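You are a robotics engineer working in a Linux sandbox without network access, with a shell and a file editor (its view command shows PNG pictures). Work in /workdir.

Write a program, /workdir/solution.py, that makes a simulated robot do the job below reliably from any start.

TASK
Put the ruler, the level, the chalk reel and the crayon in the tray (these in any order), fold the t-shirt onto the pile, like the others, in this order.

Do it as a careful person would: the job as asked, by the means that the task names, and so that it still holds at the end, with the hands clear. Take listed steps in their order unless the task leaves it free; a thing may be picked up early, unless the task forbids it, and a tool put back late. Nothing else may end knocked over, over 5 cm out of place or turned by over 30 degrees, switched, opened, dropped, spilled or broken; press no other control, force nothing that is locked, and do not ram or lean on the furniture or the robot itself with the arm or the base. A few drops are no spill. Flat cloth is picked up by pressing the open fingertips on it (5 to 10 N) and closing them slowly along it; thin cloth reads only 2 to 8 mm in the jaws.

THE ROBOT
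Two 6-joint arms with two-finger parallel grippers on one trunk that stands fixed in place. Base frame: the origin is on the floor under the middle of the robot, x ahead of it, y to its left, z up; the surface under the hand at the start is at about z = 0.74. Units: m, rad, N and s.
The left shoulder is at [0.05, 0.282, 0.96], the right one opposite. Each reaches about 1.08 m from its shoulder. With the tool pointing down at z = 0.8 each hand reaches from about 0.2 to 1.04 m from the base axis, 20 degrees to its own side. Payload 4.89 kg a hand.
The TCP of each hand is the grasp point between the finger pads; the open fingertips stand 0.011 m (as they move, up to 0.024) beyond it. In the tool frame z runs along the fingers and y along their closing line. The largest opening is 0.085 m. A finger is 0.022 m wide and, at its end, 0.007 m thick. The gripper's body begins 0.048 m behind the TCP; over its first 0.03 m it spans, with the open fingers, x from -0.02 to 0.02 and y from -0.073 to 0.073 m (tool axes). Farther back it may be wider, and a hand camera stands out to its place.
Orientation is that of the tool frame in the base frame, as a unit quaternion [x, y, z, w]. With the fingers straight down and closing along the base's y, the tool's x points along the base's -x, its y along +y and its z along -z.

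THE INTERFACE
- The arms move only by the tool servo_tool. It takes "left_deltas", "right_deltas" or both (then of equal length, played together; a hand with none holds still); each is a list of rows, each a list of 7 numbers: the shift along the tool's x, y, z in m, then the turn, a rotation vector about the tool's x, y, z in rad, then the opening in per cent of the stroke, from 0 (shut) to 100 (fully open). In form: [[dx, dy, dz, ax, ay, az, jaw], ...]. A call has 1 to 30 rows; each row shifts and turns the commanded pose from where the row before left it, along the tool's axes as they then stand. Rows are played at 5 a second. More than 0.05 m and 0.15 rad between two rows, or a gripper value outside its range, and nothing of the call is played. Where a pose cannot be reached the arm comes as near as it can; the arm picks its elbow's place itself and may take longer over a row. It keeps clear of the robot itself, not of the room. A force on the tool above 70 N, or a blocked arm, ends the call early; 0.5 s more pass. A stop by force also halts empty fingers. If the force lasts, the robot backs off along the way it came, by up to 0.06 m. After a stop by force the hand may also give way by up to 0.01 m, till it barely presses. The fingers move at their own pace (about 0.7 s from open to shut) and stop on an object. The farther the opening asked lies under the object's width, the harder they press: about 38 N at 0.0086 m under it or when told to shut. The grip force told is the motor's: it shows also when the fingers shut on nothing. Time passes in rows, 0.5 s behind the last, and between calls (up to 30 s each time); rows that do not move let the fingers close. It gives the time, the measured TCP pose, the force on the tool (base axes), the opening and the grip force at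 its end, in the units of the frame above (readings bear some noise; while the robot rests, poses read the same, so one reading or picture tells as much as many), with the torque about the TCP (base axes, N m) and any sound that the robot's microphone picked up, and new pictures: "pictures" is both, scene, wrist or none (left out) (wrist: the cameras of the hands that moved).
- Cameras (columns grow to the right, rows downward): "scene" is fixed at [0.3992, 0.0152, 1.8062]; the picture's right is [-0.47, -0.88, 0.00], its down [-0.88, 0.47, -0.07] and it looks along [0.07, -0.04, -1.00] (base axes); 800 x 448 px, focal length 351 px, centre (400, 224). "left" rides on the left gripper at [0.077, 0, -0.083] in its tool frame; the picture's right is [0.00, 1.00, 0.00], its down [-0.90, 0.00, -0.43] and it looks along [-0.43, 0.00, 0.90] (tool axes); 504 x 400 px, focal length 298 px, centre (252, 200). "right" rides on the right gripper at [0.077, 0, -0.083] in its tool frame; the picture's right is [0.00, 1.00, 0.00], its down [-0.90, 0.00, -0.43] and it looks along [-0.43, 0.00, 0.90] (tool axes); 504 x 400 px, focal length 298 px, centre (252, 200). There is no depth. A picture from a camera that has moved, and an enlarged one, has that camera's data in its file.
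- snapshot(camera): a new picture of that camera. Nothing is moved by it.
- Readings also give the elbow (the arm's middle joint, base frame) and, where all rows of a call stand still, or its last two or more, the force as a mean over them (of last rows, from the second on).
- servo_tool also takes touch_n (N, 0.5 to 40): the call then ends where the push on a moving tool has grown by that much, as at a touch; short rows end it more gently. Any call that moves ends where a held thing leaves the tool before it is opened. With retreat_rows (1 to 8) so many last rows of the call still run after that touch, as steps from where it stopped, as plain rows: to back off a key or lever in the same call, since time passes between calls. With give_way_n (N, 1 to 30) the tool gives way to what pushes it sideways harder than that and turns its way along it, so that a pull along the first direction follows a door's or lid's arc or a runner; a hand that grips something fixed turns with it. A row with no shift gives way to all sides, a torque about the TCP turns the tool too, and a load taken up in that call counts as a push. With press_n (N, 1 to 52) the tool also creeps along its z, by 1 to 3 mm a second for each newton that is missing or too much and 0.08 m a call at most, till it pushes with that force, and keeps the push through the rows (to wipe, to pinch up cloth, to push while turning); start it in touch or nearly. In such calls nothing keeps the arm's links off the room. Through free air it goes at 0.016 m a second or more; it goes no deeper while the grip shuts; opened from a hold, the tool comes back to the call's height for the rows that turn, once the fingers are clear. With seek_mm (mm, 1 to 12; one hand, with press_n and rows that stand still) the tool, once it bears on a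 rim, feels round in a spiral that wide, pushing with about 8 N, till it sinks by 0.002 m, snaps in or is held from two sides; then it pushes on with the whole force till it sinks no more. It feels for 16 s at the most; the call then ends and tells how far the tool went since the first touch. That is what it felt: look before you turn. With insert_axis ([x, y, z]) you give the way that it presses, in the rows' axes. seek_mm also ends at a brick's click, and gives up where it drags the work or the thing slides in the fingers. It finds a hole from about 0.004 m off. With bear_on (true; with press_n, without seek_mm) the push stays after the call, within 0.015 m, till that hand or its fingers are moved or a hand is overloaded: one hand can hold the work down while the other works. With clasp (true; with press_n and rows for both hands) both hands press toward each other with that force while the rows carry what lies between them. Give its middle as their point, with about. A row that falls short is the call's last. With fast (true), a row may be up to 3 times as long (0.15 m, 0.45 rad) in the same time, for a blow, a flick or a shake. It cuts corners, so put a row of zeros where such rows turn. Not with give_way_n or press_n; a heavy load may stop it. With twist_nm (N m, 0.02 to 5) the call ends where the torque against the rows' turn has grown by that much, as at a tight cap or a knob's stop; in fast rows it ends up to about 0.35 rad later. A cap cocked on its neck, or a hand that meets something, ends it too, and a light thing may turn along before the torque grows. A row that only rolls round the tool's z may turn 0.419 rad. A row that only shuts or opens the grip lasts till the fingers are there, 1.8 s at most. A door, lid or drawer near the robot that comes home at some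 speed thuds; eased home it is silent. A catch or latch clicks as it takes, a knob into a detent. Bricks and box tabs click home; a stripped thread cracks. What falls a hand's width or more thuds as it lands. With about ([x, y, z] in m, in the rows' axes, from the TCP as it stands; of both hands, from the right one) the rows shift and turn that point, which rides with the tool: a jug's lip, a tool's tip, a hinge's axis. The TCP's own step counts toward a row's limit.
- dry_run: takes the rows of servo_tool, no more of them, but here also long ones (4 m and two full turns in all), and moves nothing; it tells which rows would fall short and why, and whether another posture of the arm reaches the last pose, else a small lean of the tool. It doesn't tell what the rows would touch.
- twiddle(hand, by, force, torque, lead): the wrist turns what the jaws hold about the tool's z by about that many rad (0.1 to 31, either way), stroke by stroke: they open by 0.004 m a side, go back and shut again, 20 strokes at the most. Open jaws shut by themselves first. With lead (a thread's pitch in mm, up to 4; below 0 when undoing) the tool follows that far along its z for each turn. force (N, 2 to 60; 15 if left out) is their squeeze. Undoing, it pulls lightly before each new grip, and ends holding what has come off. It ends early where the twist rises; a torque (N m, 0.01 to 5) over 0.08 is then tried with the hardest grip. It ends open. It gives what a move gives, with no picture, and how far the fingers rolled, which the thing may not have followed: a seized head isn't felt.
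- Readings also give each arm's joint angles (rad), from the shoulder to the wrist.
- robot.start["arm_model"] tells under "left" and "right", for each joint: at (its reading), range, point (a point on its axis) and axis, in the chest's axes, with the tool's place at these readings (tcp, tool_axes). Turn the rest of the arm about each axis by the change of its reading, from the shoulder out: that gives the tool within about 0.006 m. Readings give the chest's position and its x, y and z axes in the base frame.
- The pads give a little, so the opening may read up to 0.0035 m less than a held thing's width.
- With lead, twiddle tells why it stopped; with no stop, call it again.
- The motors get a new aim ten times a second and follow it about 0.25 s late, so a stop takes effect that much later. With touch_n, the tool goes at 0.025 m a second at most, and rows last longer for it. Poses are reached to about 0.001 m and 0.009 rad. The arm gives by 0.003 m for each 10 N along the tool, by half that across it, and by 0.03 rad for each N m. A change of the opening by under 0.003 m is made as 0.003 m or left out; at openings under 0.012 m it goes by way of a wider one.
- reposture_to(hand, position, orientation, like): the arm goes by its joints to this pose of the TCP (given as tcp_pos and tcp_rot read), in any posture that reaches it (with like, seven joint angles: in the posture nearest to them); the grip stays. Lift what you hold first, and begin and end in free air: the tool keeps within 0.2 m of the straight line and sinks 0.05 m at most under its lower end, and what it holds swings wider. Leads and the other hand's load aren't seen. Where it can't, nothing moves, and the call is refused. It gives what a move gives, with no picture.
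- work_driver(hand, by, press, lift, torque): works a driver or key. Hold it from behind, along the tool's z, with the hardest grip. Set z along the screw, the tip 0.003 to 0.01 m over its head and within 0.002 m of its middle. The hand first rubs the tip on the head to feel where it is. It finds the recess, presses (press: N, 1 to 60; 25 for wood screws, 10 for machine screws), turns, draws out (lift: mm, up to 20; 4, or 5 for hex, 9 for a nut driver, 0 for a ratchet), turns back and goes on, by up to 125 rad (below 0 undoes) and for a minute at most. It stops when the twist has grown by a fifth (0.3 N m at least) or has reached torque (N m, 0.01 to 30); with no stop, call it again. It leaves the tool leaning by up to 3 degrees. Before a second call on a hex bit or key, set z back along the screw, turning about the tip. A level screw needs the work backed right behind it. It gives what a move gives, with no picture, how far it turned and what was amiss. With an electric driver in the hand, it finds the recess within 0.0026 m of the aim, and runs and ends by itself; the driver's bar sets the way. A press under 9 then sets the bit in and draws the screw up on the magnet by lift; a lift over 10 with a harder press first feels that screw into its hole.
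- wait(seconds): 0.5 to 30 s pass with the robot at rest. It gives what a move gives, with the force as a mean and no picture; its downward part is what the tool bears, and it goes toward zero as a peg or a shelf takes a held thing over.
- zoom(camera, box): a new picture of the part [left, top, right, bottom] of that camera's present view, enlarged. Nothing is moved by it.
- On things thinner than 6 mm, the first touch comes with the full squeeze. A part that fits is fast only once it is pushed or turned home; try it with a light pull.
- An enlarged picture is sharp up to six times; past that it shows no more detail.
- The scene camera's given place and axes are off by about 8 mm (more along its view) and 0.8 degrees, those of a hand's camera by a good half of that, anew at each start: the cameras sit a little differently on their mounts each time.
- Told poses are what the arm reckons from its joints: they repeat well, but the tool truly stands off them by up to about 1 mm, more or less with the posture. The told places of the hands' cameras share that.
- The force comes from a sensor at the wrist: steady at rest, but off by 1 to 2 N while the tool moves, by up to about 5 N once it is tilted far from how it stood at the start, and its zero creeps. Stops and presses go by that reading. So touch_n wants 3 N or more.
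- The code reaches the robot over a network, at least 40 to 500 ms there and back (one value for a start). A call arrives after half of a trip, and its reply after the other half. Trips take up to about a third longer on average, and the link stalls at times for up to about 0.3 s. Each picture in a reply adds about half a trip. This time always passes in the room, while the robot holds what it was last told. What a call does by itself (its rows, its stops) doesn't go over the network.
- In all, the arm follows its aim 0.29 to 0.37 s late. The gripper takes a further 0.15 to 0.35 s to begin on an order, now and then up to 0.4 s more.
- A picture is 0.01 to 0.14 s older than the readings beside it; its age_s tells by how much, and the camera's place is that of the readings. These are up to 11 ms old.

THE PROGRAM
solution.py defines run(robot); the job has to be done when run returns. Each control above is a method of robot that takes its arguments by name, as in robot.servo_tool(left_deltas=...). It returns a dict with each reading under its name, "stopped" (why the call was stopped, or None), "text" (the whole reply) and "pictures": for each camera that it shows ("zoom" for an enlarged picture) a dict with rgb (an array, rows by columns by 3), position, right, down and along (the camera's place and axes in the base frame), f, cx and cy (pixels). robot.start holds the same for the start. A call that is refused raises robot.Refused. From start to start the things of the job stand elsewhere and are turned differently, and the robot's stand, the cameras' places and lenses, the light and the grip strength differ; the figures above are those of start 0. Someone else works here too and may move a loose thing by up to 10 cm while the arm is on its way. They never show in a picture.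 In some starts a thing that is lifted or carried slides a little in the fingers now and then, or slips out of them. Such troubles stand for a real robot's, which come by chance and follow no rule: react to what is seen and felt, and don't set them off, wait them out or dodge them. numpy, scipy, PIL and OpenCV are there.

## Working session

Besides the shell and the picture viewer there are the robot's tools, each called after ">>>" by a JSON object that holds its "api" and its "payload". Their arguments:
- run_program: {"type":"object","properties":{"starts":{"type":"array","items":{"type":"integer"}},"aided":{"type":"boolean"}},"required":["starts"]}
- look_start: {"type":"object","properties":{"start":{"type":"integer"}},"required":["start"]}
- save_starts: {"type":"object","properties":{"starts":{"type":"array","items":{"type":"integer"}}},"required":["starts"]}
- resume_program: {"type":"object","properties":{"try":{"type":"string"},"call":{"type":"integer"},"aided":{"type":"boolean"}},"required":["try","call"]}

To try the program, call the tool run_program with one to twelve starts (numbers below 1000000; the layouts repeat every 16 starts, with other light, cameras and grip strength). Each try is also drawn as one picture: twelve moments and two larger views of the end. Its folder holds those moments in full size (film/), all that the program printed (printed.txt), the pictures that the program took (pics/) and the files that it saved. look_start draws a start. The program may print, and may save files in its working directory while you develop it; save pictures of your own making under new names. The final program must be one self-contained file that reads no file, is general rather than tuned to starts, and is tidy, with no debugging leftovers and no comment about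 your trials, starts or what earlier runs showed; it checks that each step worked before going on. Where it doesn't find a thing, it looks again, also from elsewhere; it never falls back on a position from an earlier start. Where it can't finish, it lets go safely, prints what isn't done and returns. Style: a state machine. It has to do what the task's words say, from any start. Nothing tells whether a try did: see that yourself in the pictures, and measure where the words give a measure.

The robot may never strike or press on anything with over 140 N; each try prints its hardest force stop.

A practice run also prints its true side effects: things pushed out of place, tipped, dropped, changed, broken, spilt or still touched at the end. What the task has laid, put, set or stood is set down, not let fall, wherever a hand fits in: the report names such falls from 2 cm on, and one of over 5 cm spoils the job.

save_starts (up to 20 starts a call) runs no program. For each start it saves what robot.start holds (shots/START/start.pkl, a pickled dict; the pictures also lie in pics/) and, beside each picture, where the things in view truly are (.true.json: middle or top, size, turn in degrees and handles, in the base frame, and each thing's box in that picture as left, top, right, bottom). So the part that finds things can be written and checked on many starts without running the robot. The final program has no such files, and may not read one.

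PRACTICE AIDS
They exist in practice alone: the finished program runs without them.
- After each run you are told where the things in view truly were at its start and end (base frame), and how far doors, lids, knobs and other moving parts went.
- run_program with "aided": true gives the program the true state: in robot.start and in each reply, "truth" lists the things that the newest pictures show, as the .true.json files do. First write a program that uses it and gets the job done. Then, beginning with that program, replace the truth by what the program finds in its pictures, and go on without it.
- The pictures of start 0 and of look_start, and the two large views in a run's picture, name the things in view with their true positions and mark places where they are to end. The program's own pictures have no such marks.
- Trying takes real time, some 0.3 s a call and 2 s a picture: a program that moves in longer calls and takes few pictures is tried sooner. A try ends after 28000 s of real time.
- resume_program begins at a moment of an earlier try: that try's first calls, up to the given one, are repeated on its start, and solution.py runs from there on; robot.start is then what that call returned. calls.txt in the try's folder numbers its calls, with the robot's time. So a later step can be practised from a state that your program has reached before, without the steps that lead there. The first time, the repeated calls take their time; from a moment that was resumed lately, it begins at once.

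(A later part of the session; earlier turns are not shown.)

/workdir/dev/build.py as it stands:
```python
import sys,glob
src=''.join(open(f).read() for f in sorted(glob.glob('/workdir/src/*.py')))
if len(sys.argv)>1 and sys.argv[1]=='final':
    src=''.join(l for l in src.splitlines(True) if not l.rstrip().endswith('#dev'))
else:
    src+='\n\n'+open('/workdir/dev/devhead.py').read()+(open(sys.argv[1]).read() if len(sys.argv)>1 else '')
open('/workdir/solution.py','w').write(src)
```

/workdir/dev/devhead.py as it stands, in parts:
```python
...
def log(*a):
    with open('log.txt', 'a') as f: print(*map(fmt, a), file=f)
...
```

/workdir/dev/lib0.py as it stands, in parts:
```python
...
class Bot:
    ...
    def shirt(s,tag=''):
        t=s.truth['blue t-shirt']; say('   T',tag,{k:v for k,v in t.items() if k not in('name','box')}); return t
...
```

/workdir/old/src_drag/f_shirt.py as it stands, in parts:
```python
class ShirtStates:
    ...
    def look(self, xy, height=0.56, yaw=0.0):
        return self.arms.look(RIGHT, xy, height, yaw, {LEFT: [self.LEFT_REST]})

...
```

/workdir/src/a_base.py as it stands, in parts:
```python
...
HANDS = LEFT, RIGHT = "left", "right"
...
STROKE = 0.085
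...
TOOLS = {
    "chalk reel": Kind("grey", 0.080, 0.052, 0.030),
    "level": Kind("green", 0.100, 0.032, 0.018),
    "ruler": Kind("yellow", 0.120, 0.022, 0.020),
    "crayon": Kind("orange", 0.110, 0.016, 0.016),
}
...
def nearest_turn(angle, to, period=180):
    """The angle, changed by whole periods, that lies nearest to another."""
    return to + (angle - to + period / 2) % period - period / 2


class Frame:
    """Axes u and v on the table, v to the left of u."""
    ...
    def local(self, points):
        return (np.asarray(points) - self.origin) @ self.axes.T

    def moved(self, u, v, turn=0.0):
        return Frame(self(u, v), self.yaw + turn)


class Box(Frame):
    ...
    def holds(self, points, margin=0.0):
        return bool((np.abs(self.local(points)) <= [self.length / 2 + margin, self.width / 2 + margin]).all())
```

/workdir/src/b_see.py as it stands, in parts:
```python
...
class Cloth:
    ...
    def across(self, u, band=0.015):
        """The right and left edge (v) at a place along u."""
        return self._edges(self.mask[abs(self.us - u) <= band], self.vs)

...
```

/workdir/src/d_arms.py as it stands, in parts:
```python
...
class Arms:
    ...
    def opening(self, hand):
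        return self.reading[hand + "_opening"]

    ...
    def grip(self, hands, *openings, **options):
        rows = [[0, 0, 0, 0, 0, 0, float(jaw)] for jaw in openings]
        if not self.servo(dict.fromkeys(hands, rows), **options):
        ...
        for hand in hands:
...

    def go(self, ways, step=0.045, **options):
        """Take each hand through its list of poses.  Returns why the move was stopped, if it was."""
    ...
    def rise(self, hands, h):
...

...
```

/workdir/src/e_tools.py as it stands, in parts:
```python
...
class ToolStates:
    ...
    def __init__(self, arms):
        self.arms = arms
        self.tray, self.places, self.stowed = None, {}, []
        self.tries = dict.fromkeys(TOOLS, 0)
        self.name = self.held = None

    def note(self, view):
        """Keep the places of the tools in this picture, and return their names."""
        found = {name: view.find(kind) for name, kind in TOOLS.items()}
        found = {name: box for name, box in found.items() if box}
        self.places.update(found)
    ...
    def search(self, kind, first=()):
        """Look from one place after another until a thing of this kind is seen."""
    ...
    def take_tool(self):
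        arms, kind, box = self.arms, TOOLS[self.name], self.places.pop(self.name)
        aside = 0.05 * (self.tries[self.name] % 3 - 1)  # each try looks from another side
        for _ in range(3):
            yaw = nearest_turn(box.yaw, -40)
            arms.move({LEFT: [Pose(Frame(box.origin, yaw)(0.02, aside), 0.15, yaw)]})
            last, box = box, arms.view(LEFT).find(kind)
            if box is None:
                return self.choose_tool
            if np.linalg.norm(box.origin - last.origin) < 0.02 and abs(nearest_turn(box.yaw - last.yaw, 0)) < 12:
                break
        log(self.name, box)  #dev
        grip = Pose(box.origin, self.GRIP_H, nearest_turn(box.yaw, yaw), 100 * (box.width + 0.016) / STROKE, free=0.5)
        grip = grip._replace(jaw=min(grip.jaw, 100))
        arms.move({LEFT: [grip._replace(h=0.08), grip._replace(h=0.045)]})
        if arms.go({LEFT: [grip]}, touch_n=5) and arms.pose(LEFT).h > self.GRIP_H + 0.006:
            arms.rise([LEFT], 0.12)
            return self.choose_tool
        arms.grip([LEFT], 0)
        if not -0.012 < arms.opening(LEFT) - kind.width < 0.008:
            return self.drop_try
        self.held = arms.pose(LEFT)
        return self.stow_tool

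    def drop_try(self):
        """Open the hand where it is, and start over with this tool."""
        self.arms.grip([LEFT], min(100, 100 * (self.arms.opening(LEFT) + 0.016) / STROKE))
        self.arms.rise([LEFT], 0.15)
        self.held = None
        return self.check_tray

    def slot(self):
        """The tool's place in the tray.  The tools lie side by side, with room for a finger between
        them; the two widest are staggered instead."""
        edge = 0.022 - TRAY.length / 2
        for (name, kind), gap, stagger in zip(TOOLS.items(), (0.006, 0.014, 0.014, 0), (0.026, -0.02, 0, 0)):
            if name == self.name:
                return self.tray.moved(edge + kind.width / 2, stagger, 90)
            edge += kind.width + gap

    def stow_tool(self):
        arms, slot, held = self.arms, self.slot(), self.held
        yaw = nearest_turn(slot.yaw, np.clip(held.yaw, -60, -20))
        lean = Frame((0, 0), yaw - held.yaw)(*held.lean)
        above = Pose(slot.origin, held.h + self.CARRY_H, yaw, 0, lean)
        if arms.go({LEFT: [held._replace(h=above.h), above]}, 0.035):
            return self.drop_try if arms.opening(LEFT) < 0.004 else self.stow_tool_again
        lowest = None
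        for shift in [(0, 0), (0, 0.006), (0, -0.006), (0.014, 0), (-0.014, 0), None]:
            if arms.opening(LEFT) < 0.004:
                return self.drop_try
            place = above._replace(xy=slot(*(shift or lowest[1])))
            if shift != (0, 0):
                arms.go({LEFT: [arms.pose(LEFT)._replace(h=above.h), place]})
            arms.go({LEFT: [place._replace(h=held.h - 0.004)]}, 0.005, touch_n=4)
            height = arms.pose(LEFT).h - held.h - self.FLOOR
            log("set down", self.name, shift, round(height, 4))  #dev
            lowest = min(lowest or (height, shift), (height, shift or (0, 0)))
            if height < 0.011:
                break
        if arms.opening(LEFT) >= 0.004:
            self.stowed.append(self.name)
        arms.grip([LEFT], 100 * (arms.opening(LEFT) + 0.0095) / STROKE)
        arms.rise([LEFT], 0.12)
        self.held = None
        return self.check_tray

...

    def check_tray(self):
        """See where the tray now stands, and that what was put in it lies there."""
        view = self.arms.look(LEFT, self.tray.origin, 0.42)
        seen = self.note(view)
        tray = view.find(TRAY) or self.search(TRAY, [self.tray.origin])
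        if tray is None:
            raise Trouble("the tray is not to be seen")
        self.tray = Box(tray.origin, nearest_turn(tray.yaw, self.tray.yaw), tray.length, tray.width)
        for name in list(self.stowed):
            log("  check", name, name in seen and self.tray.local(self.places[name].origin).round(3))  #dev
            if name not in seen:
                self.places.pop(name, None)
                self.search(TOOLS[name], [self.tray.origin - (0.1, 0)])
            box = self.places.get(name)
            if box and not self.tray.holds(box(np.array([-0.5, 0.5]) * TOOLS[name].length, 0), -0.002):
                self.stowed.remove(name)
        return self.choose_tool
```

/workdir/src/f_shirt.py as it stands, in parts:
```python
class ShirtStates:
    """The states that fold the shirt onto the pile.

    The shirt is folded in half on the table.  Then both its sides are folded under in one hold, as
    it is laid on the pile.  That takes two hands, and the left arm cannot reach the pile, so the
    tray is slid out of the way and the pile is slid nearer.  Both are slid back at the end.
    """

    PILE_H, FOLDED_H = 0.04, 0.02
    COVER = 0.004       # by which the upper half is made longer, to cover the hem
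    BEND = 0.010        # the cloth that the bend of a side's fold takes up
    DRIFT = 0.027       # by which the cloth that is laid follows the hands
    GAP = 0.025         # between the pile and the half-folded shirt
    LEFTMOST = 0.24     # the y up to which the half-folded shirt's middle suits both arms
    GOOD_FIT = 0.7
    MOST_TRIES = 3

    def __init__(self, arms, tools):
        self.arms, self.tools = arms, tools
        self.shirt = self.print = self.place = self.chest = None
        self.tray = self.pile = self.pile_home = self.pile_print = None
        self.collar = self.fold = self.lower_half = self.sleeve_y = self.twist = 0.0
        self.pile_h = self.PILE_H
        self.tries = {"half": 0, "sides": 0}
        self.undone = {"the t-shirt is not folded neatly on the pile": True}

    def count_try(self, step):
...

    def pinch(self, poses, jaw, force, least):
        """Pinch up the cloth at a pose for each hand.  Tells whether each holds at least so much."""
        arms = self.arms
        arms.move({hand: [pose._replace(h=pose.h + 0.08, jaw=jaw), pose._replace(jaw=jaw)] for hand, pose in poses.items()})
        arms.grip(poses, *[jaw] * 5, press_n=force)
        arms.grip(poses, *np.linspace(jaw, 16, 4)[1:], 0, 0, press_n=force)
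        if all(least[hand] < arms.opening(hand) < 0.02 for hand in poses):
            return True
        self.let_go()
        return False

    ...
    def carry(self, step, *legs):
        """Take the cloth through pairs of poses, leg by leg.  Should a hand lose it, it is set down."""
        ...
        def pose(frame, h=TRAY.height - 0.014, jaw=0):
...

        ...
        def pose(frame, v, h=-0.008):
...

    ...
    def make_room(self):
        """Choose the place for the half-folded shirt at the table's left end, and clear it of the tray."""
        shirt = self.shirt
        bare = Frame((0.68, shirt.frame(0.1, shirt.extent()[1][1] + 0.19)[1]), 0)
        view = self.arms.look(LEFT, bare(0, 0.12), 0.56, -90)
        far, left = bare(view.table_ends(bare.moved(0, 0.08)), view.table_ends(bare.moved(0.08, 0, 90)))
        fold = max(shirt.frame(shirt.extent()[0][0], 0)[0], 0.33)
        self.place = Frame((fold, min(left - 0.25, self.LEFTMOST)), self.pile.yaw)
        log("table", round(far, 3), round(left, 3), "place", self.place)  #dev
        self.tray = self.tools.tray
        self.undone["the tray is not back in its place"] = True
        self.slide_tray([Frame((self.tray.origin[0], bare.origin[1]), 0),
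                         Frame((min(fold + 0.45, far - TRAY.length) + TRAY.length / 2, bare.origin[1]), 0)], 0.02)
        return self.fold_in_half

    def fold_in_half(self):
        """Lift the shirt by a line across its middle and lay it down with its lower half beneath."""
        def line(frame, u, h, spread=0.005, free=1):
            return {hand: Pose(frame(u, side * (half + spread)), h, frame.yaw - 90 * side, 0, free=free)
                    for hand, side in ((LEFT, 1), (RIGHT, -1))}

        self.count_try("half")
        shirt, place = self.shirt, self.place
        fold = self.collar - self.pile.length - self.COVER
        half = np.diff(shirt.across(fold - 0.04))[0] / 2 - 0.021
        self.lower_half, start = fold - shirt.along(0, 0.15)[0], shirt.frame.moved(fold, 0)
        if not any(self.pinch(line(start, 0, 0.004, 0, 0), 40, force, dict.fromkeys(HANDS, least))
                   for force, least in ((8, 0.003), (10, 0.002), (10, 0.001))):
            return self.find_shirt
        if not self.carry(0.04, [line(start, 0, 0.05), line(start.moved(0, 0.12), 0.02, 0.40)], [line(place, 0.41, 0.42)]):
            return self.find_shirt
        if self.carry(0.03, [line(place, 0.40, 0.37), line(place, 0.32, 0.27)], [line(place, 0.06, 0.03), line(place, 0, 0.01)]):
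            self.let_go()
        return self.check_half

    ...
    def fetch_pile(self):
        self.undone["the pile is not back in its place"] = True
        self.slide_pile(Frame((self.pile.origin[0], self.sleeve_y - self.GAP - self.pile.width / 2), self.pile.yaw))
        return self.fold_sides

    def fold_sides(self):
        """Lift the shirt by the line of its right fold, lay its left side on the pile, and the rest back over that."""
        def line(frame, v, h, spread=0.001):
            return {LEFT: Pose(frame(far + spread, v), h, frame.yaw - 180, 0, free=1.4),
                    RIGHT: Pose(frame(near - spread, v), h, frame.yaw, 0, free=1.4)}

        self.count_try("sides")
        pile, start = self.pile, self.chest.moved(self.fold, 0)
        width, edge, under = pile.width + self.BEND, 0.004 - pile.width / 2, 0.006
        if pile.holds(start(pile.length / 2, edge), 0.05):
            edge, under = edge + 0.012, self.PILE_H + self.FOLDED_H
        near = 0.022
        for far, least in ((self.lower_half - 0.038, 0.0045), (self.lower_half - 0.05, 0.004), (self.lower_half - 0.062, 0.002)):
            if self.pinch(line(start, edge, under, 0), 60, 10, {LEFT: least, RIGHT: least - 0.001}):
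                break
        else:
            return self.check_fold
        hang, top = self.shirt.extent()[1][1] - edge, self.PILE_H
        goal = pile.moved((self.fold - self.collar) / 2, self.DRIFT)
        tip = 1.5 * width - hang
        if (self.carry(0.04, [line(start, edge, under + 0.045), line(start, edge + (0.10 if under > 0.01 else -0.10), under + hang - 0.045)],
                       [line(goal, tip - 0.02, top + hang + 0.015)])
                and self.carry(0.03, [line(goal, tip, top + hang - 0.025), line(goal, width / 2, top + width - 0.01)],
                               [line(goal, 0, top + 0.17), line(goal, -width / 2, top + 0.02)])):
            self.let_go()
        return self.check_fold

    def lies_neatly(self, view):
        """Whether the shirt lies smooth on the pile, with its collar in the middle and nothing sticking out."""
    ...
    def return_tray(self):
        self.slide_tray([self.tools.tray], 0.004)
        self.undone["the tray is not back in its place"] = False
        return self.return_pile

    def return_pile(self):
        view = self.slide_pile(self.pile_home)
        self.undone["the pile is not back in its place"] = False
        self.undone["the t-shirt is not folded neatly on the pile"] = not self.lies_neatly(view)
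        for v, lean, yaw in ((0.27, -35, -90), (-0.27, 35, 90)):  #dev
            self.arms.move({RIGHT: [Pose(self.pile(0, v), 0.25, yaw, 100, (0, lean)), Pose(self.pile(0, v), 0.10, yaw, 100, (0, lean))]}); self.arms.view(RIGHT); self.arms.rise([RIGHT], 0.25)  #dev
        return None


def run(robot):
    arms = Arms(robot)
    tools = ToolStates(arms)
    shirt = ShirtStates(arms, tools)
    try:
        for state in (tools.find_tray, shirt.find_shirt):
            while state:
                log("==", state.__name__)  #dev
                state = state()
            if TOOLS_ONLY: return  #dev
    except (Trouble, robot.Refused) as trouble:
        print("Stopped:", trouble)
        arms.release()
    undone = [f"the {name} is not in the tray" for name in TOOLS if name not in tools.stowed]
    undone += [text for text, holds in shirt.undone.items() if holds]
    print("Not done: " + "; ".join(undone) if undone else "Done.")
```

```bash
cd /workdir && cp -r src old/src_013 && python3 - <<'EOF'
p='src/f_shirt.py'; s=open(p).read()
def rep(a,b,n=1):
    global s
    assert s.count(a)==n,(a,s.count(a)); s=s.replace(a,b)
rep('''    COVER = 0.004       # by which the upper half is made longer, to cover the hem
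    BEND = 0.010 ''','''    BEND = 0.008 ''')
rep('''        self.undone = {"the t-shirt is not folded neatly on the pile": True}
''','''        self.folded = self.tray_away = self.pile_away = False

    def undone(self):
        return (["the t-shirt is not folded neatly on the pile"] * (not self.folded)
                + ["the tray is not back in its place"] * self.tray_away
                + ["the pile is not back in its place"] * self.pile_away)
''')
rep('''        self.tray = self.tools.tray
        self.undone["the tray is not back in its place"] = True
''','''        self.tray, self.tray_away = self.tools.tray, True
''')
rep('''bare.origin[1]), 0)], 0.02)
        return self.fold_in_half''','''bare.origin[1]), 0)], 0.02)
        return self.find_shirt''')
rep('''        fold = self.collar - self.pile.length - self.COVER
        half = np.diff(shirt.across(fold - 0.04))[0] / 2 - 0.021
''','''        fold = self.collar - self.pile.length
        half = np.diff(shirt.across(fold - 0.04))[0] / 2 - 0.023
''')
rep('''        if not any(self.pinch(line(start, 0, 0.004, 0, 0), 40, force, dict.fromkeys(HANDS, least))
                   for force, least in ((8, 0.003), (10, 0.002), (10, 0.001))):
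            return self.find_shirt
        if not self.carry(0.04, [line(start, 0, 0.05), line(start.moved(0, 0.12), 0.02, 0.40)], [line(place, 0.41, 0.42)]):
            return self.find_shirt
''','''        if not any(self.pinch(line(start, 0, 0.004, -inward, 0), jaw, least)
                   for inward, jaw, least in ((0, 46, 0.003), (0, 46, 0.003), (0.008, 56, 0.003), (0.004, 56, 0.002))):
            return self.find_shirt
        if not self.carry(0.04, [line(start, 0, 0.04)], [line(start.moved(0, 0.12), 0.02, 0.40)], [line(place, 0.41, 0.42)]):
            return self.find_shirt
''')
rep('''    def pinch(self, poses, jaw, force, least):''','''    def pinch(self, poses, jaw, least):''')
rep('''press_n=force''','''press_n=self.PINCH_FORCE''',2)
rep('''        if all(least[hand] < arms.opening(hand) < 0.02 for hand in poses):''','''        if all(least < arms.opening(hand) < 0.02 for hand in poses):''')
rep('''    GOOD_FIT = 0.7
''','''    PINCH_FORCE = 10
    GOOD_FIT = 0.7
''')
rep('''0.0045), (self.lower_half - 0.05, 0.004), (self.lower_half - 0.062, 0.002)):
            if self.pinch(line(start, edge, under, 0), 60, 10, {LEFT: least, RIGHT: least - 0.001}):''','''0.0045), (self.lower_half - 0.05, 0.004), (self.lower_half - 0.062, 0.002)):
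            if self.pinch(line(start, edge, under, 0), 60, least):''')
rep('''        self.undone["the pile is not back in its place"] = True
''','''        self.pile_away = True
''')
rep('''        self.undone["the tray is not back in its place"] = False
''','''        self.tray_away = False
''')
rep('''        self.undone["the pile is not back in its place"] = False
        self.undone["the t-shirt is not folded neatly on the pile"] = not self.lies_neatly(view)
''','''        self.pile_away, self.folded = False, self.lies_neatly(view)
''')
rep('''    undone = [f"the {name} is not in the tray" for name in TOOLS if name not in tools.stowed]
    undone += [text for text, holds in shirt.undone.items() if holds]
''','''    undone = tools.undone() + shirt.undone()
''')
rep("goal = pile.moved((self.fold - self.collar) / 2, self.DRIFT)","goal = pile.moved((self.fold - self.collar) / 2 + 0.003, self.DRIFT)")
open(p,'w').write(s)

p='src/e_tools.py'; s=open(p).read()
rep('''        self.name = self.held = None

''','''        self.name = self.held = None

    def undone(self):
        return [f"the {name} is not in the tray" for name in TOOLS if name not in self.stowed]

''')
old=s[s.index("    def stow_tool(self):"):s.index("    def check_tray(self):")]
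new='''    def lower(self, above):
        """Carry the tool to a pose and lower it till it touches.  Returns how far over the tray's floor it then is."""
        arms = self.arms
        arms.go({LEFT: [arms.pose(LEFT)._replace(h=above.h), above]}, 0.035)
        arms.go({LEFT: [above._replace(h=self.held.h - 0.004)]}, 0.005, touch_n=4)
        log("set down", self.name, above.xy, round(arms.pose(LEFT).h - self.held.h - self.FLOOR, 4))  #dev
        return arms.pose(LEFT).h - self.held.h - self.FLOOR

    def stow_tool(self):
        """Set the tool down in its slot.  Where something is in the way, it goes back for another look."""
        slot, back = self.slot(), self.held._replace(h=self.held.h + self.CARRY_H)
        yaw = nearest_turn(slot.yaw, np.clip(back.yaw, -60, -20))
        above = back._replace(yaw=yaw, lean=Frame((0, 0), yaw - back.yaw)(*back.lean))
        heights = {}
        for shift in (0, 0), (0, 0.006), (0, -0.006), (0.014, 0), (-0.014, 0):
            heights[shift] = self.lower(above._replace(xy=slot(*shift)))
            if heights[shift] < 0.011 or self.arms.opening(LEFT) < 0.004:
                break
        else:
            self.lower(above._replace(xy=slot(*min(heights, key=heights.get))) if self.tries[self.name] > 1 else back)
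        self.stowed.append(self.name)
        return self.let_go

    def let_go(self):
        self.arms.grip([LEFT], min(100, 100 * (self.arms.opening(LEFT) + 0.0095) / STROKE))
        self.arms.rise([LEFT], 0.12)
        return self.check_tray

'''
print(old)
s=s.replace(old,new)
old=s[s.index("    def drop_try(self):"):s.index("    def slot(self):")]
s=s.replace(old,'')
rep("return self.drop_try","return self.let_go")
open(p,'w').write(s)
EOF
grep -n "stowed" src/*.py; cat dev/ff.sh; cat dev/v1.py
```

```text
    def stow_tool(self):
        arms, slot, held = self.arms, self.slot(), self.held
        yaw = nearest_turn(slot.yaw, np.clip(held.yaw, -60, -20))
        lean = Frame((0, 0), yaw - held.yaw)(*held.lean)
        above = Pose(slot.origin, held.h + self.CARRY_H, yaw, 0, lean)
        if arms.go({LEFT: [held._replace(h=above.h), above]}, 0.035):
            return self.drop_try if arms.opening(LEFT) < 0.004 else self.stow_tool_again
        lowest = None
        for shift in [(0, 0), (0, 0.006), (0, -0.006), (0.014, 0), (-0.014, 0), None]:
            if arms.opening(LEFT) < 0.004:
                return self.drop_try
            place = above._replace(xy=slot(*(shift or lowest[1])))
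            if shift != (0, 0):
                arms.go({LEFT: [arms.pose(LEFT)._replace(h=above.h), place]})
            arms.go({LEFT: [place._replace(h=held.h - 0.004)]}, 0.005, touch_n=4)
            height = arms.pose(LEFT).h - held.h - self.FLOOR
            log("set down", self.name, shift, round(height, 4))  #dev
            lowest = min(lowest or (height, shift), (height, shift or (0, 0)))
            if height < 0.011:
                break
        if arms.opening(LEFT) >= 0.004:
            self.stowed.append(self.name)
        arms.grip([LEFT], 100 * (arms.opening(LEFT) + 0.0095) / STROKE)
        arms.rise([LEFT], 0.12)
        self.held = None
        return self.check_tray

    def stow_tool_again(self):
        self.tries[self.name] += 1
        if self.tries[self.name] > self.MOST_TRIES:
            raise Trouble(f"the {self.name} could not be carried to the tray")
        self.held = self.held._replace(xy=self.arms.pose(LEFT).xy)
        return self.stow_tool


src/e_tools.py:12:        self.tray, self.places, self.stowed = None, {}, []
src/e_tools.py:17:        return [f"the {name} is not in the tray" for name in TOOLS if name not in self.stowed]
src/e_tools.py:50:        waiting = [name for name in TOOLS if name not in self.stowed]
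src/e_tools.py:114:        self.stowed.append(self.name)
src/e_tools.py:130:        for name in list(self.stowed):
src/e_tools.py:137:                self.stowed.remove(name)
#!/bin/bash
# ff.sh variant-or-"" starts...
cd /workdir; python3 dev/build.py $1; shift; A=(); B=(); i=0; for s in "$@"; do if ((i++%2)); then B+=($s); else A+=($s); fi; done
python3 dev/fake2.py ${A[@]} > /tmp/f1.txt 2>/tmp/e1.txt & python3 dev/fake2.py ${B[@]} > /tmp/f2.txt 2>/tmp/e2.txt; wait; cat /tmp/f1.txt /tmp/f2.txt | cut -c1-200; tail -q -n 4 /tmp/e1.txt /tmp/e2.txt | cut -c1-200
if startno() % 16 in (3,) or os.environ.get("ALLREDO"):
    _fs = ShirtStates.fold_sides
    def fold_sides(self):
        self.DRIFT = 0.027 + (0.035 if self.tries["sides"] == 0 else 0)
        return _fs(self)
    ShirtStates.fold_sides = fold_sides
```

```bash
cd /workdir && python3 - <<'EOF'
p='src/e_tools.py'; s=open(p).read()
def rep(a,b,n=1):
    global s
    assert s.count(a)==n,(a,s.count(a)); s=s.replace(a,b)
rep("None, {}, []","None, {}, set()")
rep("arms.go({LEFT: [above._replace(h=self.held.h - 0.004)]}, 0.005, touch_n=4)","arms.go({LEFT: [arms.pose(LEFT)._replace(h=self.held.h - 0.004)]}, 0.005, touch_n=4)")
rep('''        self.stowed.append(self.name)
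''','''        if self.arms.opening(LEFT) >= 0.004 and self.tray.holds(self.arms.pose(LEFT).xy):
            self.stowed.add(self.name)
''')
old=s[s.index("        for name in list(self.stowed):"):]
s=s.replace(old,'''        for name in [name for name in TOOLS if name in self.stowed or name == self.name]:
            log("  check", name, name in seen and self.tray.local(self.places[name].origin).round(3))  #dev
            if name not in seen:
                self.places.pop(name, None)
                self.search(TOOLS[name], [self.tray.origin - (0.1, 0)])
            box = self.places.get(name)
            if box and self.tray.holds(box(np.array([-0.5, 0.5]) * TOOLS[name].length, 0), -0.002):
                self.stowed.add(name)
            elif box:
                self.stowed.discard(name)
        return self.choose_tool


''')
open(p,'w').write(s)
EOF
time dev/ff.sh "" 0 1 2 3 4 5 6 7 8 9 10 11 12 13 14 15
```

```text
start 0
Done.
  time 282 calls 112 lean 58 pile off [-0.     0.002] shirt [ 0.004 -0.008] ['table 1.132 0.484 place <0.368,0.234 0.8d>']
start 2
Done.
  time 296 calls 114 lean 40 pile off [-0.     0.002] shirt [ 0.006 -0.009] ['table 0.98 0.484 place <0.330,0.234 0.8d>']
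start 4
Done.
  time 286 calls 112 lean 49 pile off [-0.     0.002] shirt [ 0.005 -0.007] ['table 1.08 0.583 place <0.330,0.240 0.8d>']
start 6
Done.
  time 293 calls 116 lean 39 pile off [-0.     0.002] shirt [ 0.004 -0.007] ['table 0.98 0.583 place <0.330,0.240 1.0d>']
start 8
Done.
  time 285 calls 113 lean 50 pile off [-0.     0.002] shirt [ 0.004 -0.007] ['table 1.08 0.583 place <0.330,0.240 0.9d>']
start 10
Done.
  time 287 calls 113 lean 39 pile off [-0.     0.002] shirt [ 0.005 -0.008] ['table 0.98 0.534 place <0.330,0.240 1.0d>']
start 12
Done.
  time 297 calls 116 lean 39 pile off [-0.     0.002] shirt [ 0.006 -0.009] ['table 0.98 0.583 place <0.330,0.240 1.1d>']
start 14
Done.
  time 298 calls 117 lean 54 pile off [-0.     0.002] shirt [ 0.003 -0.007] ['table 1.032 0.434 place <0.330,0.184 1.0d>']
start 1
Done.
  time 288 calls 113 lean 44 pile off [-0.     0.002] shirt [ 0.003 -0.007] ['table 1.028 0.584 place <0.330,0.240 0.9d>']
start 3
Done.
  time 291 calls 112 lean 43 pile off [-0.     0.002] shirt [ 0.004 -0.007] ['table 1.032 0.534 place <0.330,0.240 1.2d>']
start 5
Done.
  time 291 calls 113 lean 44 pile off [-0.     0.002] shirt [ 0.003 -0.008] ['table 1.032 0.584 place <0.330,0.240 0.8d>']
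start 7
Done.
  time 291 calls 113 lean 44 pile off [-0.     0.002] shirt [ 0.004 -0.007] ['table 1.028 0.634 place <0.330,0.240 0.9d>']
start 9
Done.
  time 284 calls 112 lean 40 pile off [-0.     0.002] shirt [ 0.007 -0.009] ['table 0.98 0.484 place <0.330,0.234 1.0d>']
start 11
Done.
  time 304 calls 119 lean 48 pile off [-0.     0.002] shirt [ 0.005 -0.008] ['table 0.98 0.434 place <0.330,0.184 1.1d>']
start 13
Done.
  time 280 calls 112 lean 50 pile off [-0.     0.002] shirt [ 0.005 -0.008] ['table 1.08 0.484 place <0.330,0.234 1.2d>']
start 15
Done.
  time 288 calls 111 lean 40 pile off [-0.     0.002] shirt [ 0.006 -0.009] ['table 0.98 0.484 place <0.330,0.234 0.9d>']
real	2m0.891s
user	3m51.173s
sys	0m7.240s
```

>>> {"api": "run_program", "payload": {"starts": [107,124,134,145,114,133,111,153,141,119,116,120]}}

```text
start 107: the program ran to its end; ended at 394 s after 170 calls; force stops 0; side effects: none; picture: runs/017_start107/film.png
truly, at the start (base frame, m): ruler middle [0.383, 0.271, 0.748], turned -114.0 degrees; tray top [0.532, 0.102, 0.744], turned 91.0 degrees; level middle [0.29, 0.077, 0.749], turned 10.0 degrees; chalk reel middle [0.248, 0.0, 0.755], turned -7.0 degrees; crayon middle [0.318, -0.094, 0.748], turned -15.0 degrees; blue t-shirt middle [0.585, -0.369, 0.742], its own corners (two of the hem, then the upper outer ends) [[0.205, -0.14, 0.742], [0.231, -0.637, 0.742], [0.786, -0.721, 0.741], [0.748, 0.002, 0.742]], the middle of its top edge [0.898, -0.353, 0.742], 100% lying open; tray middle [0.532, 0.102, 0.76], turned -89.0 degrees
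truly, at the end (base frame, m): ruler middle [0.566, 0.103, 0.752], turned -90.0 degrees; tray top [0.535, 0.101, 0.744], turned 91.0 degrees; level middle [0.526, 0.082, 0.753], turned -88.0 degrees; chalk reel middle [0.482, 0.131, 0.759], turned -89.0 degrees; crayon middle [0.607, 0.105, 0.752], turned -89.0 degrees; blue t-shirt middle [0.378, -0.833, 0.79], its own corners (two of the hem, then the upper outer ends) [[0.521, -0.785, 0.785], [0.518, -0.877, 0.781], [0.436, -0.784, 0.787], [0.426, -0.869, 0.786]], the middle of its top edge [0.562, -0.849, 0.781], 29% lying open; folded blue t-shirt middle [0.393, -0.823, 0.769], turned -90.0 degrees; folded blue t-shirt middle [0.408, -0.822, 0.749], turned -90.0 degrees
Done.

start 124: the program ran to its end; ended at 329 s after 159 calls; force stops 0; side effects: none; picture: runs/017_start124/film.png
truly, at the start (base frame, m): ruler middle [0.265, 0.253, 0.748], turned 83.0 degrees; tray top [0.535, 0.246, 0.744], turned 76.0 degrees; level middle [0.36, 0.356, 0.749], turned 93.0 degrees; chalk reel middle [0.346, 0.25, 0.755], turned -171.0 degrees; crayon middle [0.306, 0.151, 0.748], turned -13.0 degrees; blue t-shirt middle [0.585, -0.219, 0.742], its own corners (two of the hem, then the upper outer ends) [[0.205, 0.01, 0.742], [0.231, -0.487, 0.742], [0.786, -0.571, 0.741], [0.748, 0.152, 0.742]], the middle of its top edge [0.898, -0.203, 0.742], 100% lying open; tray middle [0.535, 0.246, 0.76], turned -104.0 degrees
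truly, at the end (base frame, m): ruler middle [0.57, 0.239, 0.752], turned 75.0 degrees; tray top [0.537, 0.246, 0.744], turned 76.0 degrees; level middle [0.526, 0.228, 0.753], turned 78.0 degrees; chalk reel middle [0.492, 0.275, 0.759], turned 75.0 degrees; crayon middle [0.609, 0.23, 0.752], turned -104.0 degrees; blue t-shirt middle [0.372, -0.666, 0.791], its own corners (two of the hem, then the upper outer ends) [[0.505, -0.626, 0.783], [0.513, -0.709, 0.781], [0.431, -0.615, 0.792], [0.419, -0.696, 0.78]], the middle of its top edge [0.554, -0.679, 0.781], 29% lying open; folded blue t-shirt middle [0.388, -0.669, 0.769], turned -90.0 degrees; tray middle [0.537, 0.246, 0.76], turned -104.0 degrees; folded blue t-shirt middle [0.404, -0.669, 0.749], turned -91.0 degrees
Done.

start 134: the program ran to its end; ended at 402 s after 157 calls; force stops 0; side effects: none; picture: runs/017_start134/film.png
truly, at the start (base frame, m): ruler middle [0.309, 0.245, 0.748], turned 177.0 degrees; tray top [0.567, 0.231, 0.744], turned 91.0 degrees; level middle [0.362, 0.354, 0.749], turned 104.0 degrees; chalk reel middle [0.383, 0.164, 0.755], turned -20.0 degrees; crayon middle [0.275, 0.047, 0.748], turned -6.0 degrees; blue t-shirt middle [0.585, -0.219, 0.742], its own corners (two of the hem, then the upper outer ends) [[0.205, 0.01, 0.742], [0.231, -0.487, 0.742], [0.786, -0.571, 0.741], [0.748, 0.152, 0.742]], the middle of its top edge [0.898, -0.203, 0.742], 100% lying open; tray middle [0.567, 0.231, 0.76], turned -89.0 degrees
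truly, at the end (base frame, m): ruler middle [0.602, 0.232, 0.752], turned 89.0 degrees; tray top [0.571, 0.233, 0.744], turned 90.0 degrees; level middle [0.563, 0.213, 0.753], turned 92.0 degrees; chalk reel middle [0.519, 0.26, 0.759], turned -90.0 degrees; crayon middle [0.642, 0.23, 0.752], turned -89.0 degrees; blue t-shirt middle [0.371, -0.67, 0.79], its own corners (two of the hem, then the upper outer ends) [[0.503, -0.633, 0.786], [0.518, -0.722, 0.78], [0.434, -0.644, 0.795], [0.415, -0.713, 0.78]], the middle of its top edge [0.555, -0.675, 0.781], 30% lying open; folded blue t-shirt middle [0.392, -0.668, 0.769], turned -89.0 degrees; folded blue t-shirt middle [0.408, -0.667, 0.749], turned -90.0 degrees; tray middle [0.571, 0.233, 0.76], turned -90.0 degrees
Done.

start 145: the program ran to its end; ended at 330 s after 151 calls; force stops 0; side effects: none; picture: runs/017_start145/film.png
truly, at the start (base frame, m): ruler middle [0.349, 0.325, 0.748], turned -99.0 degrees; tray top [0.554, 0.23, 0.744], turned 102.0 degrees; level middle [0.335, 0.23, 0.749], turned 3.0 degrees; chalk reel middle [0.373, 0.162, 0.755], turned 5.0 degrees; crayon middle [0.342, 0.042, 0.748], turned 4.0 degrees; blue t-shirt middle [0.635, -0.219, 0.742], its own corners (two of the hem, then the upper outer ends) [[0.255, 0.01, 0.742], [0.281, -0.487, 0.742], [0.836, -0.571, 0.741], [0.798, 0.152, 0.742]], the middle of its top edge [0.948, -0.203, 0.742], 100% lying open; tray middle [0.554, 0.23, 0.76], turned -78.0 degrees
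truly, at the end (base frame, m): ruler middle [0.59, 0.237, 0.752], turned -80.0 degrees; tray top [0.558, 0.23, 0.744], turned 101.0 degrees; level middle [0.554, 0.209, 0.753], turned -79.0 degrees; chalk reel middle [0.502, 0.248, 0.759], turned -78.0 degrees; crayon middle [0.629, 0.244, 0.752], turned -79.0 degrees; blue t-shirt middle [0.427, -0.666, 0.791], its own corners (two of the hem, then the upper outer ends) [[0.564, -0.636, 0.781], [0.573, -0.709, 0.78], [0.489, -0.649, 0.8], [0.468, -0.684, 0.78]], the middle of its top edge [0.611, -0.675, 0.781], 28% lying open; folded blue t-shirt middle [0.443, -0.671, 0.769], turned -90.0 degrees; folded blue t-shirt middle [0.459, -0.67, 0.749], turned -91.0 degrees; tray middle [0.558, 0.23, 0.76], turned -79.0 degrees
Done.

start 114: the program ran to its end; ended at 354 s after 158 calls; force stops 0; side effects: none; picture: runs/017_start114/film.png
truly, at the start (base frame, m): ruler middle [0.289, 0.176, 0.752], turned -32.0 degrees; tray top [0.504, 0.078, 0.744], turned 93.0 degrees; level middle [0.316, 0.071, 0.749], turned 5.0 degrees; chalk reel middle [0.259, -0.038, 0.755], turned 20.0 degrees; crayon middle [0.368, 0.333, 0.748], turned -54.0 degrees; blue t-shirt middle [0.585, -0.319, 0.742], its own corners (two of the hem, then the upper outer ends) [[0.205, -0.09, 0.742], [0.232, -0.587, 0.742], [0.786, -0.671, 0.741], [0.748, 0.052, 0.742]], the middle of its top edge [0.898, -0.302, 0.742], 100% lying open; tray middle [0.504, 0.078, 0.76], turned -87.0 degrees
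truly, at the end (base frame, m): ruler middle [0.54, 0.083, 0.756], turned -88.0 degrees; tray top [0.505, 0.078, 0.744], turned 94.0 degrees; level middle [0.5, 0.058, 0.753], turned -86.0 degrees; chalk reel middle [0.45, 0.104, 0.759], turned -85.0 degrees; crayon middle [0.576, 0.084, 0.752], turned -87.0 degrees; blue t-shirt middle [0.374, -0.768, 0.79], its own corners (two of the hem, then the upper outer ends) [[0.519, -0.727, 0.781], [0.519, -0.811, 0.781], [0.439, -0.717, 0.789], [0.412, -0.821, 0.78]], the middle of its top edge [0.559, -0.768, 0.781], 29% lying open; folded blue t-shirt middle [0.39, -0.768, 0.769], turned -91.0 degrees; folded blue t-shirt middle [0.408, -0.769, 0.749], turned -92.0 degrees
Done.

start 133: the program ran to its end; ended at 357 s after 158 calls; force stops 0; side effects: none; picture: runs/017_start133/film.png
truly, at the start (base frame, m): ruler middle [0.354, 0.31, 0.752], turned -3.0 degrees; tray top [0.54, 0.182, 0.744], turned 83.0 degrees; level middle [0.442, 0.385, 0.749], turned -139.0 degrees; chalk reel middle [0.316, 0.204, 0.755], turned -8.0 degrees; crayon middle [0.304, 0.103, 0.748], turned -26.0 degrees; blue t-shirt middle [0.635, -0.219, 0.742], its own corners (two of the hem, then the upper outer ends) [[0.255, 0.01, 0.742], [0.281, -0.487, 0.742], [0.836, -0.571, 0.741], [0.798, 0.152, 0.742]], the middle of its top edge [0.948, -0.203, 0.742], 100% lying open; tray middle [0.54, 0.182, 0.76], turned -97.0 degrees
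truly, at the end (base frame, m): ruler middle [0.582, 0.183, 0.756], turned -99.0 degrees; tray top [0.545, 0.182, 0.744], turned 83.0 degrees; level middle [0.54, 0.163, 0.753], turned 84.0 degrees; chalk reel middle [0.499, 0.218, 0.759], turned -97.0 degrees; crayon middle [0.619, 0.174, 0.752], turned -97.0 degrees; blue t-shirt middle [0.427, -0.668, 0.79], its own corners (two of the hem, then the upper outer ends) [[0.564, -0.632, 0.784], [0.566, -0.708, 0.781], [0.484, -0.623, 0.788], [0.467, -0.698, 0.78]], the middle of its top edge [0.612, -0.674, 0.781], 29% lying open; folded blue t-shirt middle [0.44, -0.67, 0.769], turned -90.0 degrees; folded blue t-shirt middle [0.456, -0.669, 0.749], turned -91.0 degrees; tray middle [0.545, 0.182, 0.76], turned -97.0 degrees
Done.

start 111: the program ran to its end; ended at 381 s after 154 calls; force stops 0; side effects: none; picture: runs/017_start111/film.png
truly, at the start (base frame, m): ruler middle [0.273, 0.2, 0.748], turned -21.0 degrees; tray top [0.495, 0.086, 0.744], turned 86.0 degrees; level middle [0.38, 0.302, 0.749], turned 166.0 degrees; chalk reel middle [0.287, 0.063, 0.755], turned -10.0 degrees; crayon middle [0.317, -0.02, 0.748], turned -8.0 degrees; blue t-shirt middle [0.585, -0.319, 0.742], its own corners (two of the hem, then the upper outer ends) [[0.205, -0.09, 0.742], [0.231, -0.587, 0.742], [0.786, -0.671, 0.741], [0.748, 0.052, 0.742]], the middle of its top edge [0.898, -0.303, 0.742], 100% lying open
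truly, at the end (base frame, m): ruler middle [0.532, 0.085, 0.752], turned -95.0 degrees; tray top [0.497, 0.086, 0.744], turned 85.0 degrees; level middle [0.485, 0.068, 0.753], turned 85.0 degrees; chalk reel middle [0.446, 0.121, 0.759], turned -94.0 degrees; crayon middle [0.572, 0.083, 0.752], turned -95.0 degrees; blue t-shirt middle [0.366, -0.765, 0.79], its own corners (two of the hem, then the upper outer ends) [[0.498, -0.72, 0.783], [0.512, -0.814, 0.79], [0.426, -0.715, 0.789], [0.409, -0.807, 0.782]], the middle of its top edge [0.551, -0.779, 0.781], 29% lying open; folded blue t-shirt middle [0.386, -0.769, 0.769], turned -91.0 degrees; folded blue t-shirt middle [0.402, -0.77, 0.749], turned -92.0 degrees
Done.

start 153: the program ran to its end; ended at 327 s after 148 calls; force stops 0; side effects: none; picture: runs/017_start153/film.png
truly, at the start (base frame, m): ruler middle [0.307, 0.183, 0.752], turned -16.0 degrees; tray top [0.517, 0.151, 0.744], turned 116.0 degrees; level middle [0.339, 0.333, 0.749], turned -94.0 degrees; chalk reel middle [0.32, 0.093, 0.755], turned -161.0 degrees; crayon middle [0.272, -0.033, 0.748], turned 38.0 degrees; blue t-shirt middle [0.585, -0.319, 0.742], its own corners (two of the hem, then the upper outer ends) [[0.205, -0.09, 0.742], [0.231, -0.587, 0.742], [0.786, -0.671, 0.741], [0.748, 0.052, 0.742]], the middle of its top edge [0.898, -0.303, 0.742], 100% lying open; tray middle [0.517, 0.151, 0.76], turned -64.0 degrees
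truly, at the end (base frame, m): ruler middle [0.549, 0.169, 0.756], turned -64.0 degrees; tray top [0.518, 0.152, 0.744], turned 116.0 degrees; level middle [0.522, 0.132, 0.753], turned -64.0 degrees; chalk reel middle [0.464, 0.144, 0.759], turned 116.0 degrees; crayon middle [0.582, 0.184, 0.752], turned -64.0 degrees; blue t-shirt middle [0.381, -0.769, 0.791], its own corners (two of the hem, then the upper outer ends) [[0.514, -0.724, 0.781], [0.517, -0.806, 0.781], [0.435, -0.743, 0.796], [0.425, -0.796, 0.78]], the middle of its top edge [0.564, -0.779, 0.781], 29% lying open; folded blue t-shirt middle [0.391, -0.773, 0.769], turned -91.0 degrees; folded blue t-shirt middle [0.406, -0.772, 0.749], turned -92.0 degrees; tray middle [0.518, 0.152, 0.76], turned -64.0 degrees
Done.

start 141: the program ran to its end; ended at 370 s after 149 calls; force stops 0; side effects: none; picture: runs/017_start141/film.png
truly, at the start (base frame, m): ruler middle [0.415, 0.229, 0.748], turned 136.0 degrees; tray top [0.605, 0.157, 0.744], turned 110.0 degrees; level middle [0.368, 0.121, 0.749], turned -175.0 degrees; chalk reel middle [0.41, 0.05, 0.755], turned -10.0 degrees; crayon middle [0.371, -0.03, 0.748], turned -13.0 degrees; blue t-shirt middle [0.685, -0.319, 0.742], its own corners (two of the hem, then the upper outer ends) [[0.305, -0.09, 0.742], [0.331, -0.587, 0.742], [0.886, -0.671, 0.741], [0.848, 0.052, 0.742]], the middle of its top edge [0.998, -0.303, 0.742], 100% lying open; tray middle [0.605, 0.157, 0.76], turned -70.0 degrees
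truly, at the end (base frame, m): ruler middle [0.636, 0.17, 0.752], turned 108.0 degrees; tray top [0.607, 0.157, 0.744], turned 110.0 degrees; level middle [0.606, 0.135, 0.753], turned 110.0 degrees; chalk reel middle [0.548, 0.166, 0.759], turned -69.0 degrees; crayon middle [0.674, 0.183, 0.752], turned -70.0 degrees; blue t-shirt middle [0.474, -0.762, 0.791], its own corners (two of the hem, then the upper outer ends) [[0.613, -0.732, 0.786], [0.608, -0.807, 0.781], [0.538, -0.742, 0.799], [0.511, -0.818, 0.78]], the middle of its top edge [0.656, -0.763, 0.781], 28% lying open; folded blue t-shirt middle [0.492, -0.767, 0.769], turned -90.0 degrees; folded blue t-shirt middle [0.508, -0.767, 0.749], turned -91.0 degrees
Done.

start 119: the program ran to its end; ended at 353 s after 151 calls; force stops 0; side effects: none; picture: runs/017_start119/film.png
truly, at the start (base frame, m): ruler middle [0.328, 0.375, 0.752], turned -14.0 degrees; tray top [0.564, 0.32, 0.744], turned 71.0 degrees; level middle [0.431, 0.478, 0.749], turned 16.0 degrees; chalk reel middle [0.324, 0.232, 0.755], turned 7.0 degrees; crayon middle [0.372, 0.174, 0.748], turned -1.0 degrees; blue t-shirt middle [0.635, -0.169, 0.742], its own corners (two of the hem, then the upper outer ends) [[0.255, 0.06, 0.742], [0.281, -0.437, 0.742], [0.836, -0.521, 0.741], [0.798, 0.202, 0.742]], the middle of its top edge [0.948, -0.153, 0.742], 100% lying open; tray middle [0.564, 0.32, 0.76], turned -109.0 degrees
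truly, at the end (base frame, m): ruler middle [0.602, 0.311, 0.756], turned -110.0 degrees; tray top [0.567, 0.319, 0.744], turned 71.0 degrees; level middle [0.556, 0.303, 0.753], turned -108.0 degrees; chalk reel middle [0.527, 0.365, 0.759], turned -107.0 degrees; crayon middle [0.637, 0.296, 0.752], turned -108.0 degrees; blue t-shirt middle [0.42, -0.616, 0.79], its own corners (two of the hem, then the upper outer ends) [[0.561, -0.58, 0.781], [0.567, -0.654, 0.781], [0.485, -0.577, 0.789], [0.454, -0.67, 0.78]], the middle of its top edge [0.605, -0.612, 0.781], 28% lying open; tray middle [0.567, 0.319, 0.76], turned -109.0 degrees; folded blue t-shirt middle [0.443, -0.619, 0.769], turned -90.0 degrees; folded blue t-shirt middle [0.459, -0.617, 0.749], turned -90.0 degrees
Done.

start 116: the program ran to its end; ended at 360 s after 149 calls; force stops 0; side effects: none; picture: runs/017_start116/film.png
truly, at the start (base frame, m): ruler middle [0.396, 0.22, 0.752], turned 6.0 degrees; tray top [0.616, 0.193, 0.744], turned 87.0 degrees; level middle [0.426, 0.161, 0.749], turned 3.0 degrees; chalk reel middle [0.443, 0.088, 0.755], turned 12.0 degrees; crayon middle [0.399, 0.352, 0.748], turned -19.0 degrees; blue t-shirt middle [0.685, -0.219, 0.742], its own corners (two of the hem, then the upper outer ends) [[0.305, 0.01, 0.742], [0.331, -0.487, 0.742], [0.886, -0.571, 0.741], [0.848, 0.152, 0.742]], the middle of its top edge [0.998, -0.203, 0.742], 100% lying open; tray middle [0.616, 0.193, 0.76], turned -93.0 degrees
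truly, at the end (base frame, m): ruler middle [0.656, 0.196, 0.756], turned -94.0 degrees; tray top [0.62, 0.192, 0.744], turned 87.0 degrees; level middle [0.615, 0.176, 0.753], turned -92.0 degrees; chalk reel middle [0.57, 0.225, 0.759], turned -93.0 degrees; crayon middle [0.693, 0.191, 0.752], turned -93.0 degrees; blue t-shirt middle [0.455, -0.655, 0.792], its own corners (two of the hem, then the upper outer ends) [[0.554, -0.649, 0.783], [0.592, -0.695, 0.781], [0.521, -0.61, 0.796], [0.509, -0.69, 0.78]], the middle of its top edge [0.649, -0.675, 0.781], 30% lying open; folded blue t-shirt middle [0.488, -0.669, 0.769], turned -91.0 degrees; folded blue t-shirt middle [0.505, -0.67, 0.749], turned -93.0 degrees; tray middle [0.62, 0.192, 0.76], turned -93.0 degrees
Done.

start 120: the program ran to its end; ended at 330 s after 151 calls; force stops 0; side effects: none; picture: runs/017_start120/film.png
truly, at the start (base frame, m): ruler middle [0.436, 0.398, 0.748], turned -172.0 degrees; tray top [0.619, 0.248, 0.744], turned 76.0 degrees; level middle [0.419, 0.254, 0.749], turned 151.0 degrees; chalk reel middle [0.341, 0.145, 0.755], turned -6.0 degrees; crayon middle [0.394, 0.058, 0.748], turned -21.0 degrees; blue t-shirt middle [0.685, -0.219, 0.742], its own corners (two of the hem, then the upper outer ends) [[0.305, 0.01, 0.742], [0.331, -0.487, 0.742], [0.886, -0.571, 0.741], [0.848, 0.152, 0.742]], the middle of its top edge [0.998, -0.203, 0.742], 100% lying open; tray middle [0.619, 0.248, 0.76], turned -104.0 degrees
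truly, at the end (base frame, m): ruler middle [0.658, 0.238, 0.752], turned 77.0 degrees; tray top [0.621, 0.248, 0.744], turned 77.0 degrees; level middle [0.61, 0.229, 0.753], turned 79.0 degrees; chalk reel middle [0.577, 0.289, 0.759], turned -103.0 degrees; crayon middle [0.691, 0.235, 0.752], turned -103.0 degrees; blue t-shirt middle [0.47, -0.666, 0.791], its own corners (two of the hem, then the upper outer ends) [[0.612, -0.636, 0.781], [0.624, -0.706, 0.781], [0.52, -0.606, 0.789], [0.514, -0.714, 0.78]], the middle of its top edge [0.652, -0.676, 0.782], 28% lying open; folded blue t-shirt middle [0.489, -0.671, 0.769], turned -89.0 degrees; folded blue t-shirt middle [0.504, -0.67, 0.749], turned -90.0 degrees; tray middle [0.621, 0.248, 0.76], turned -103.0 degrees
Done.
```

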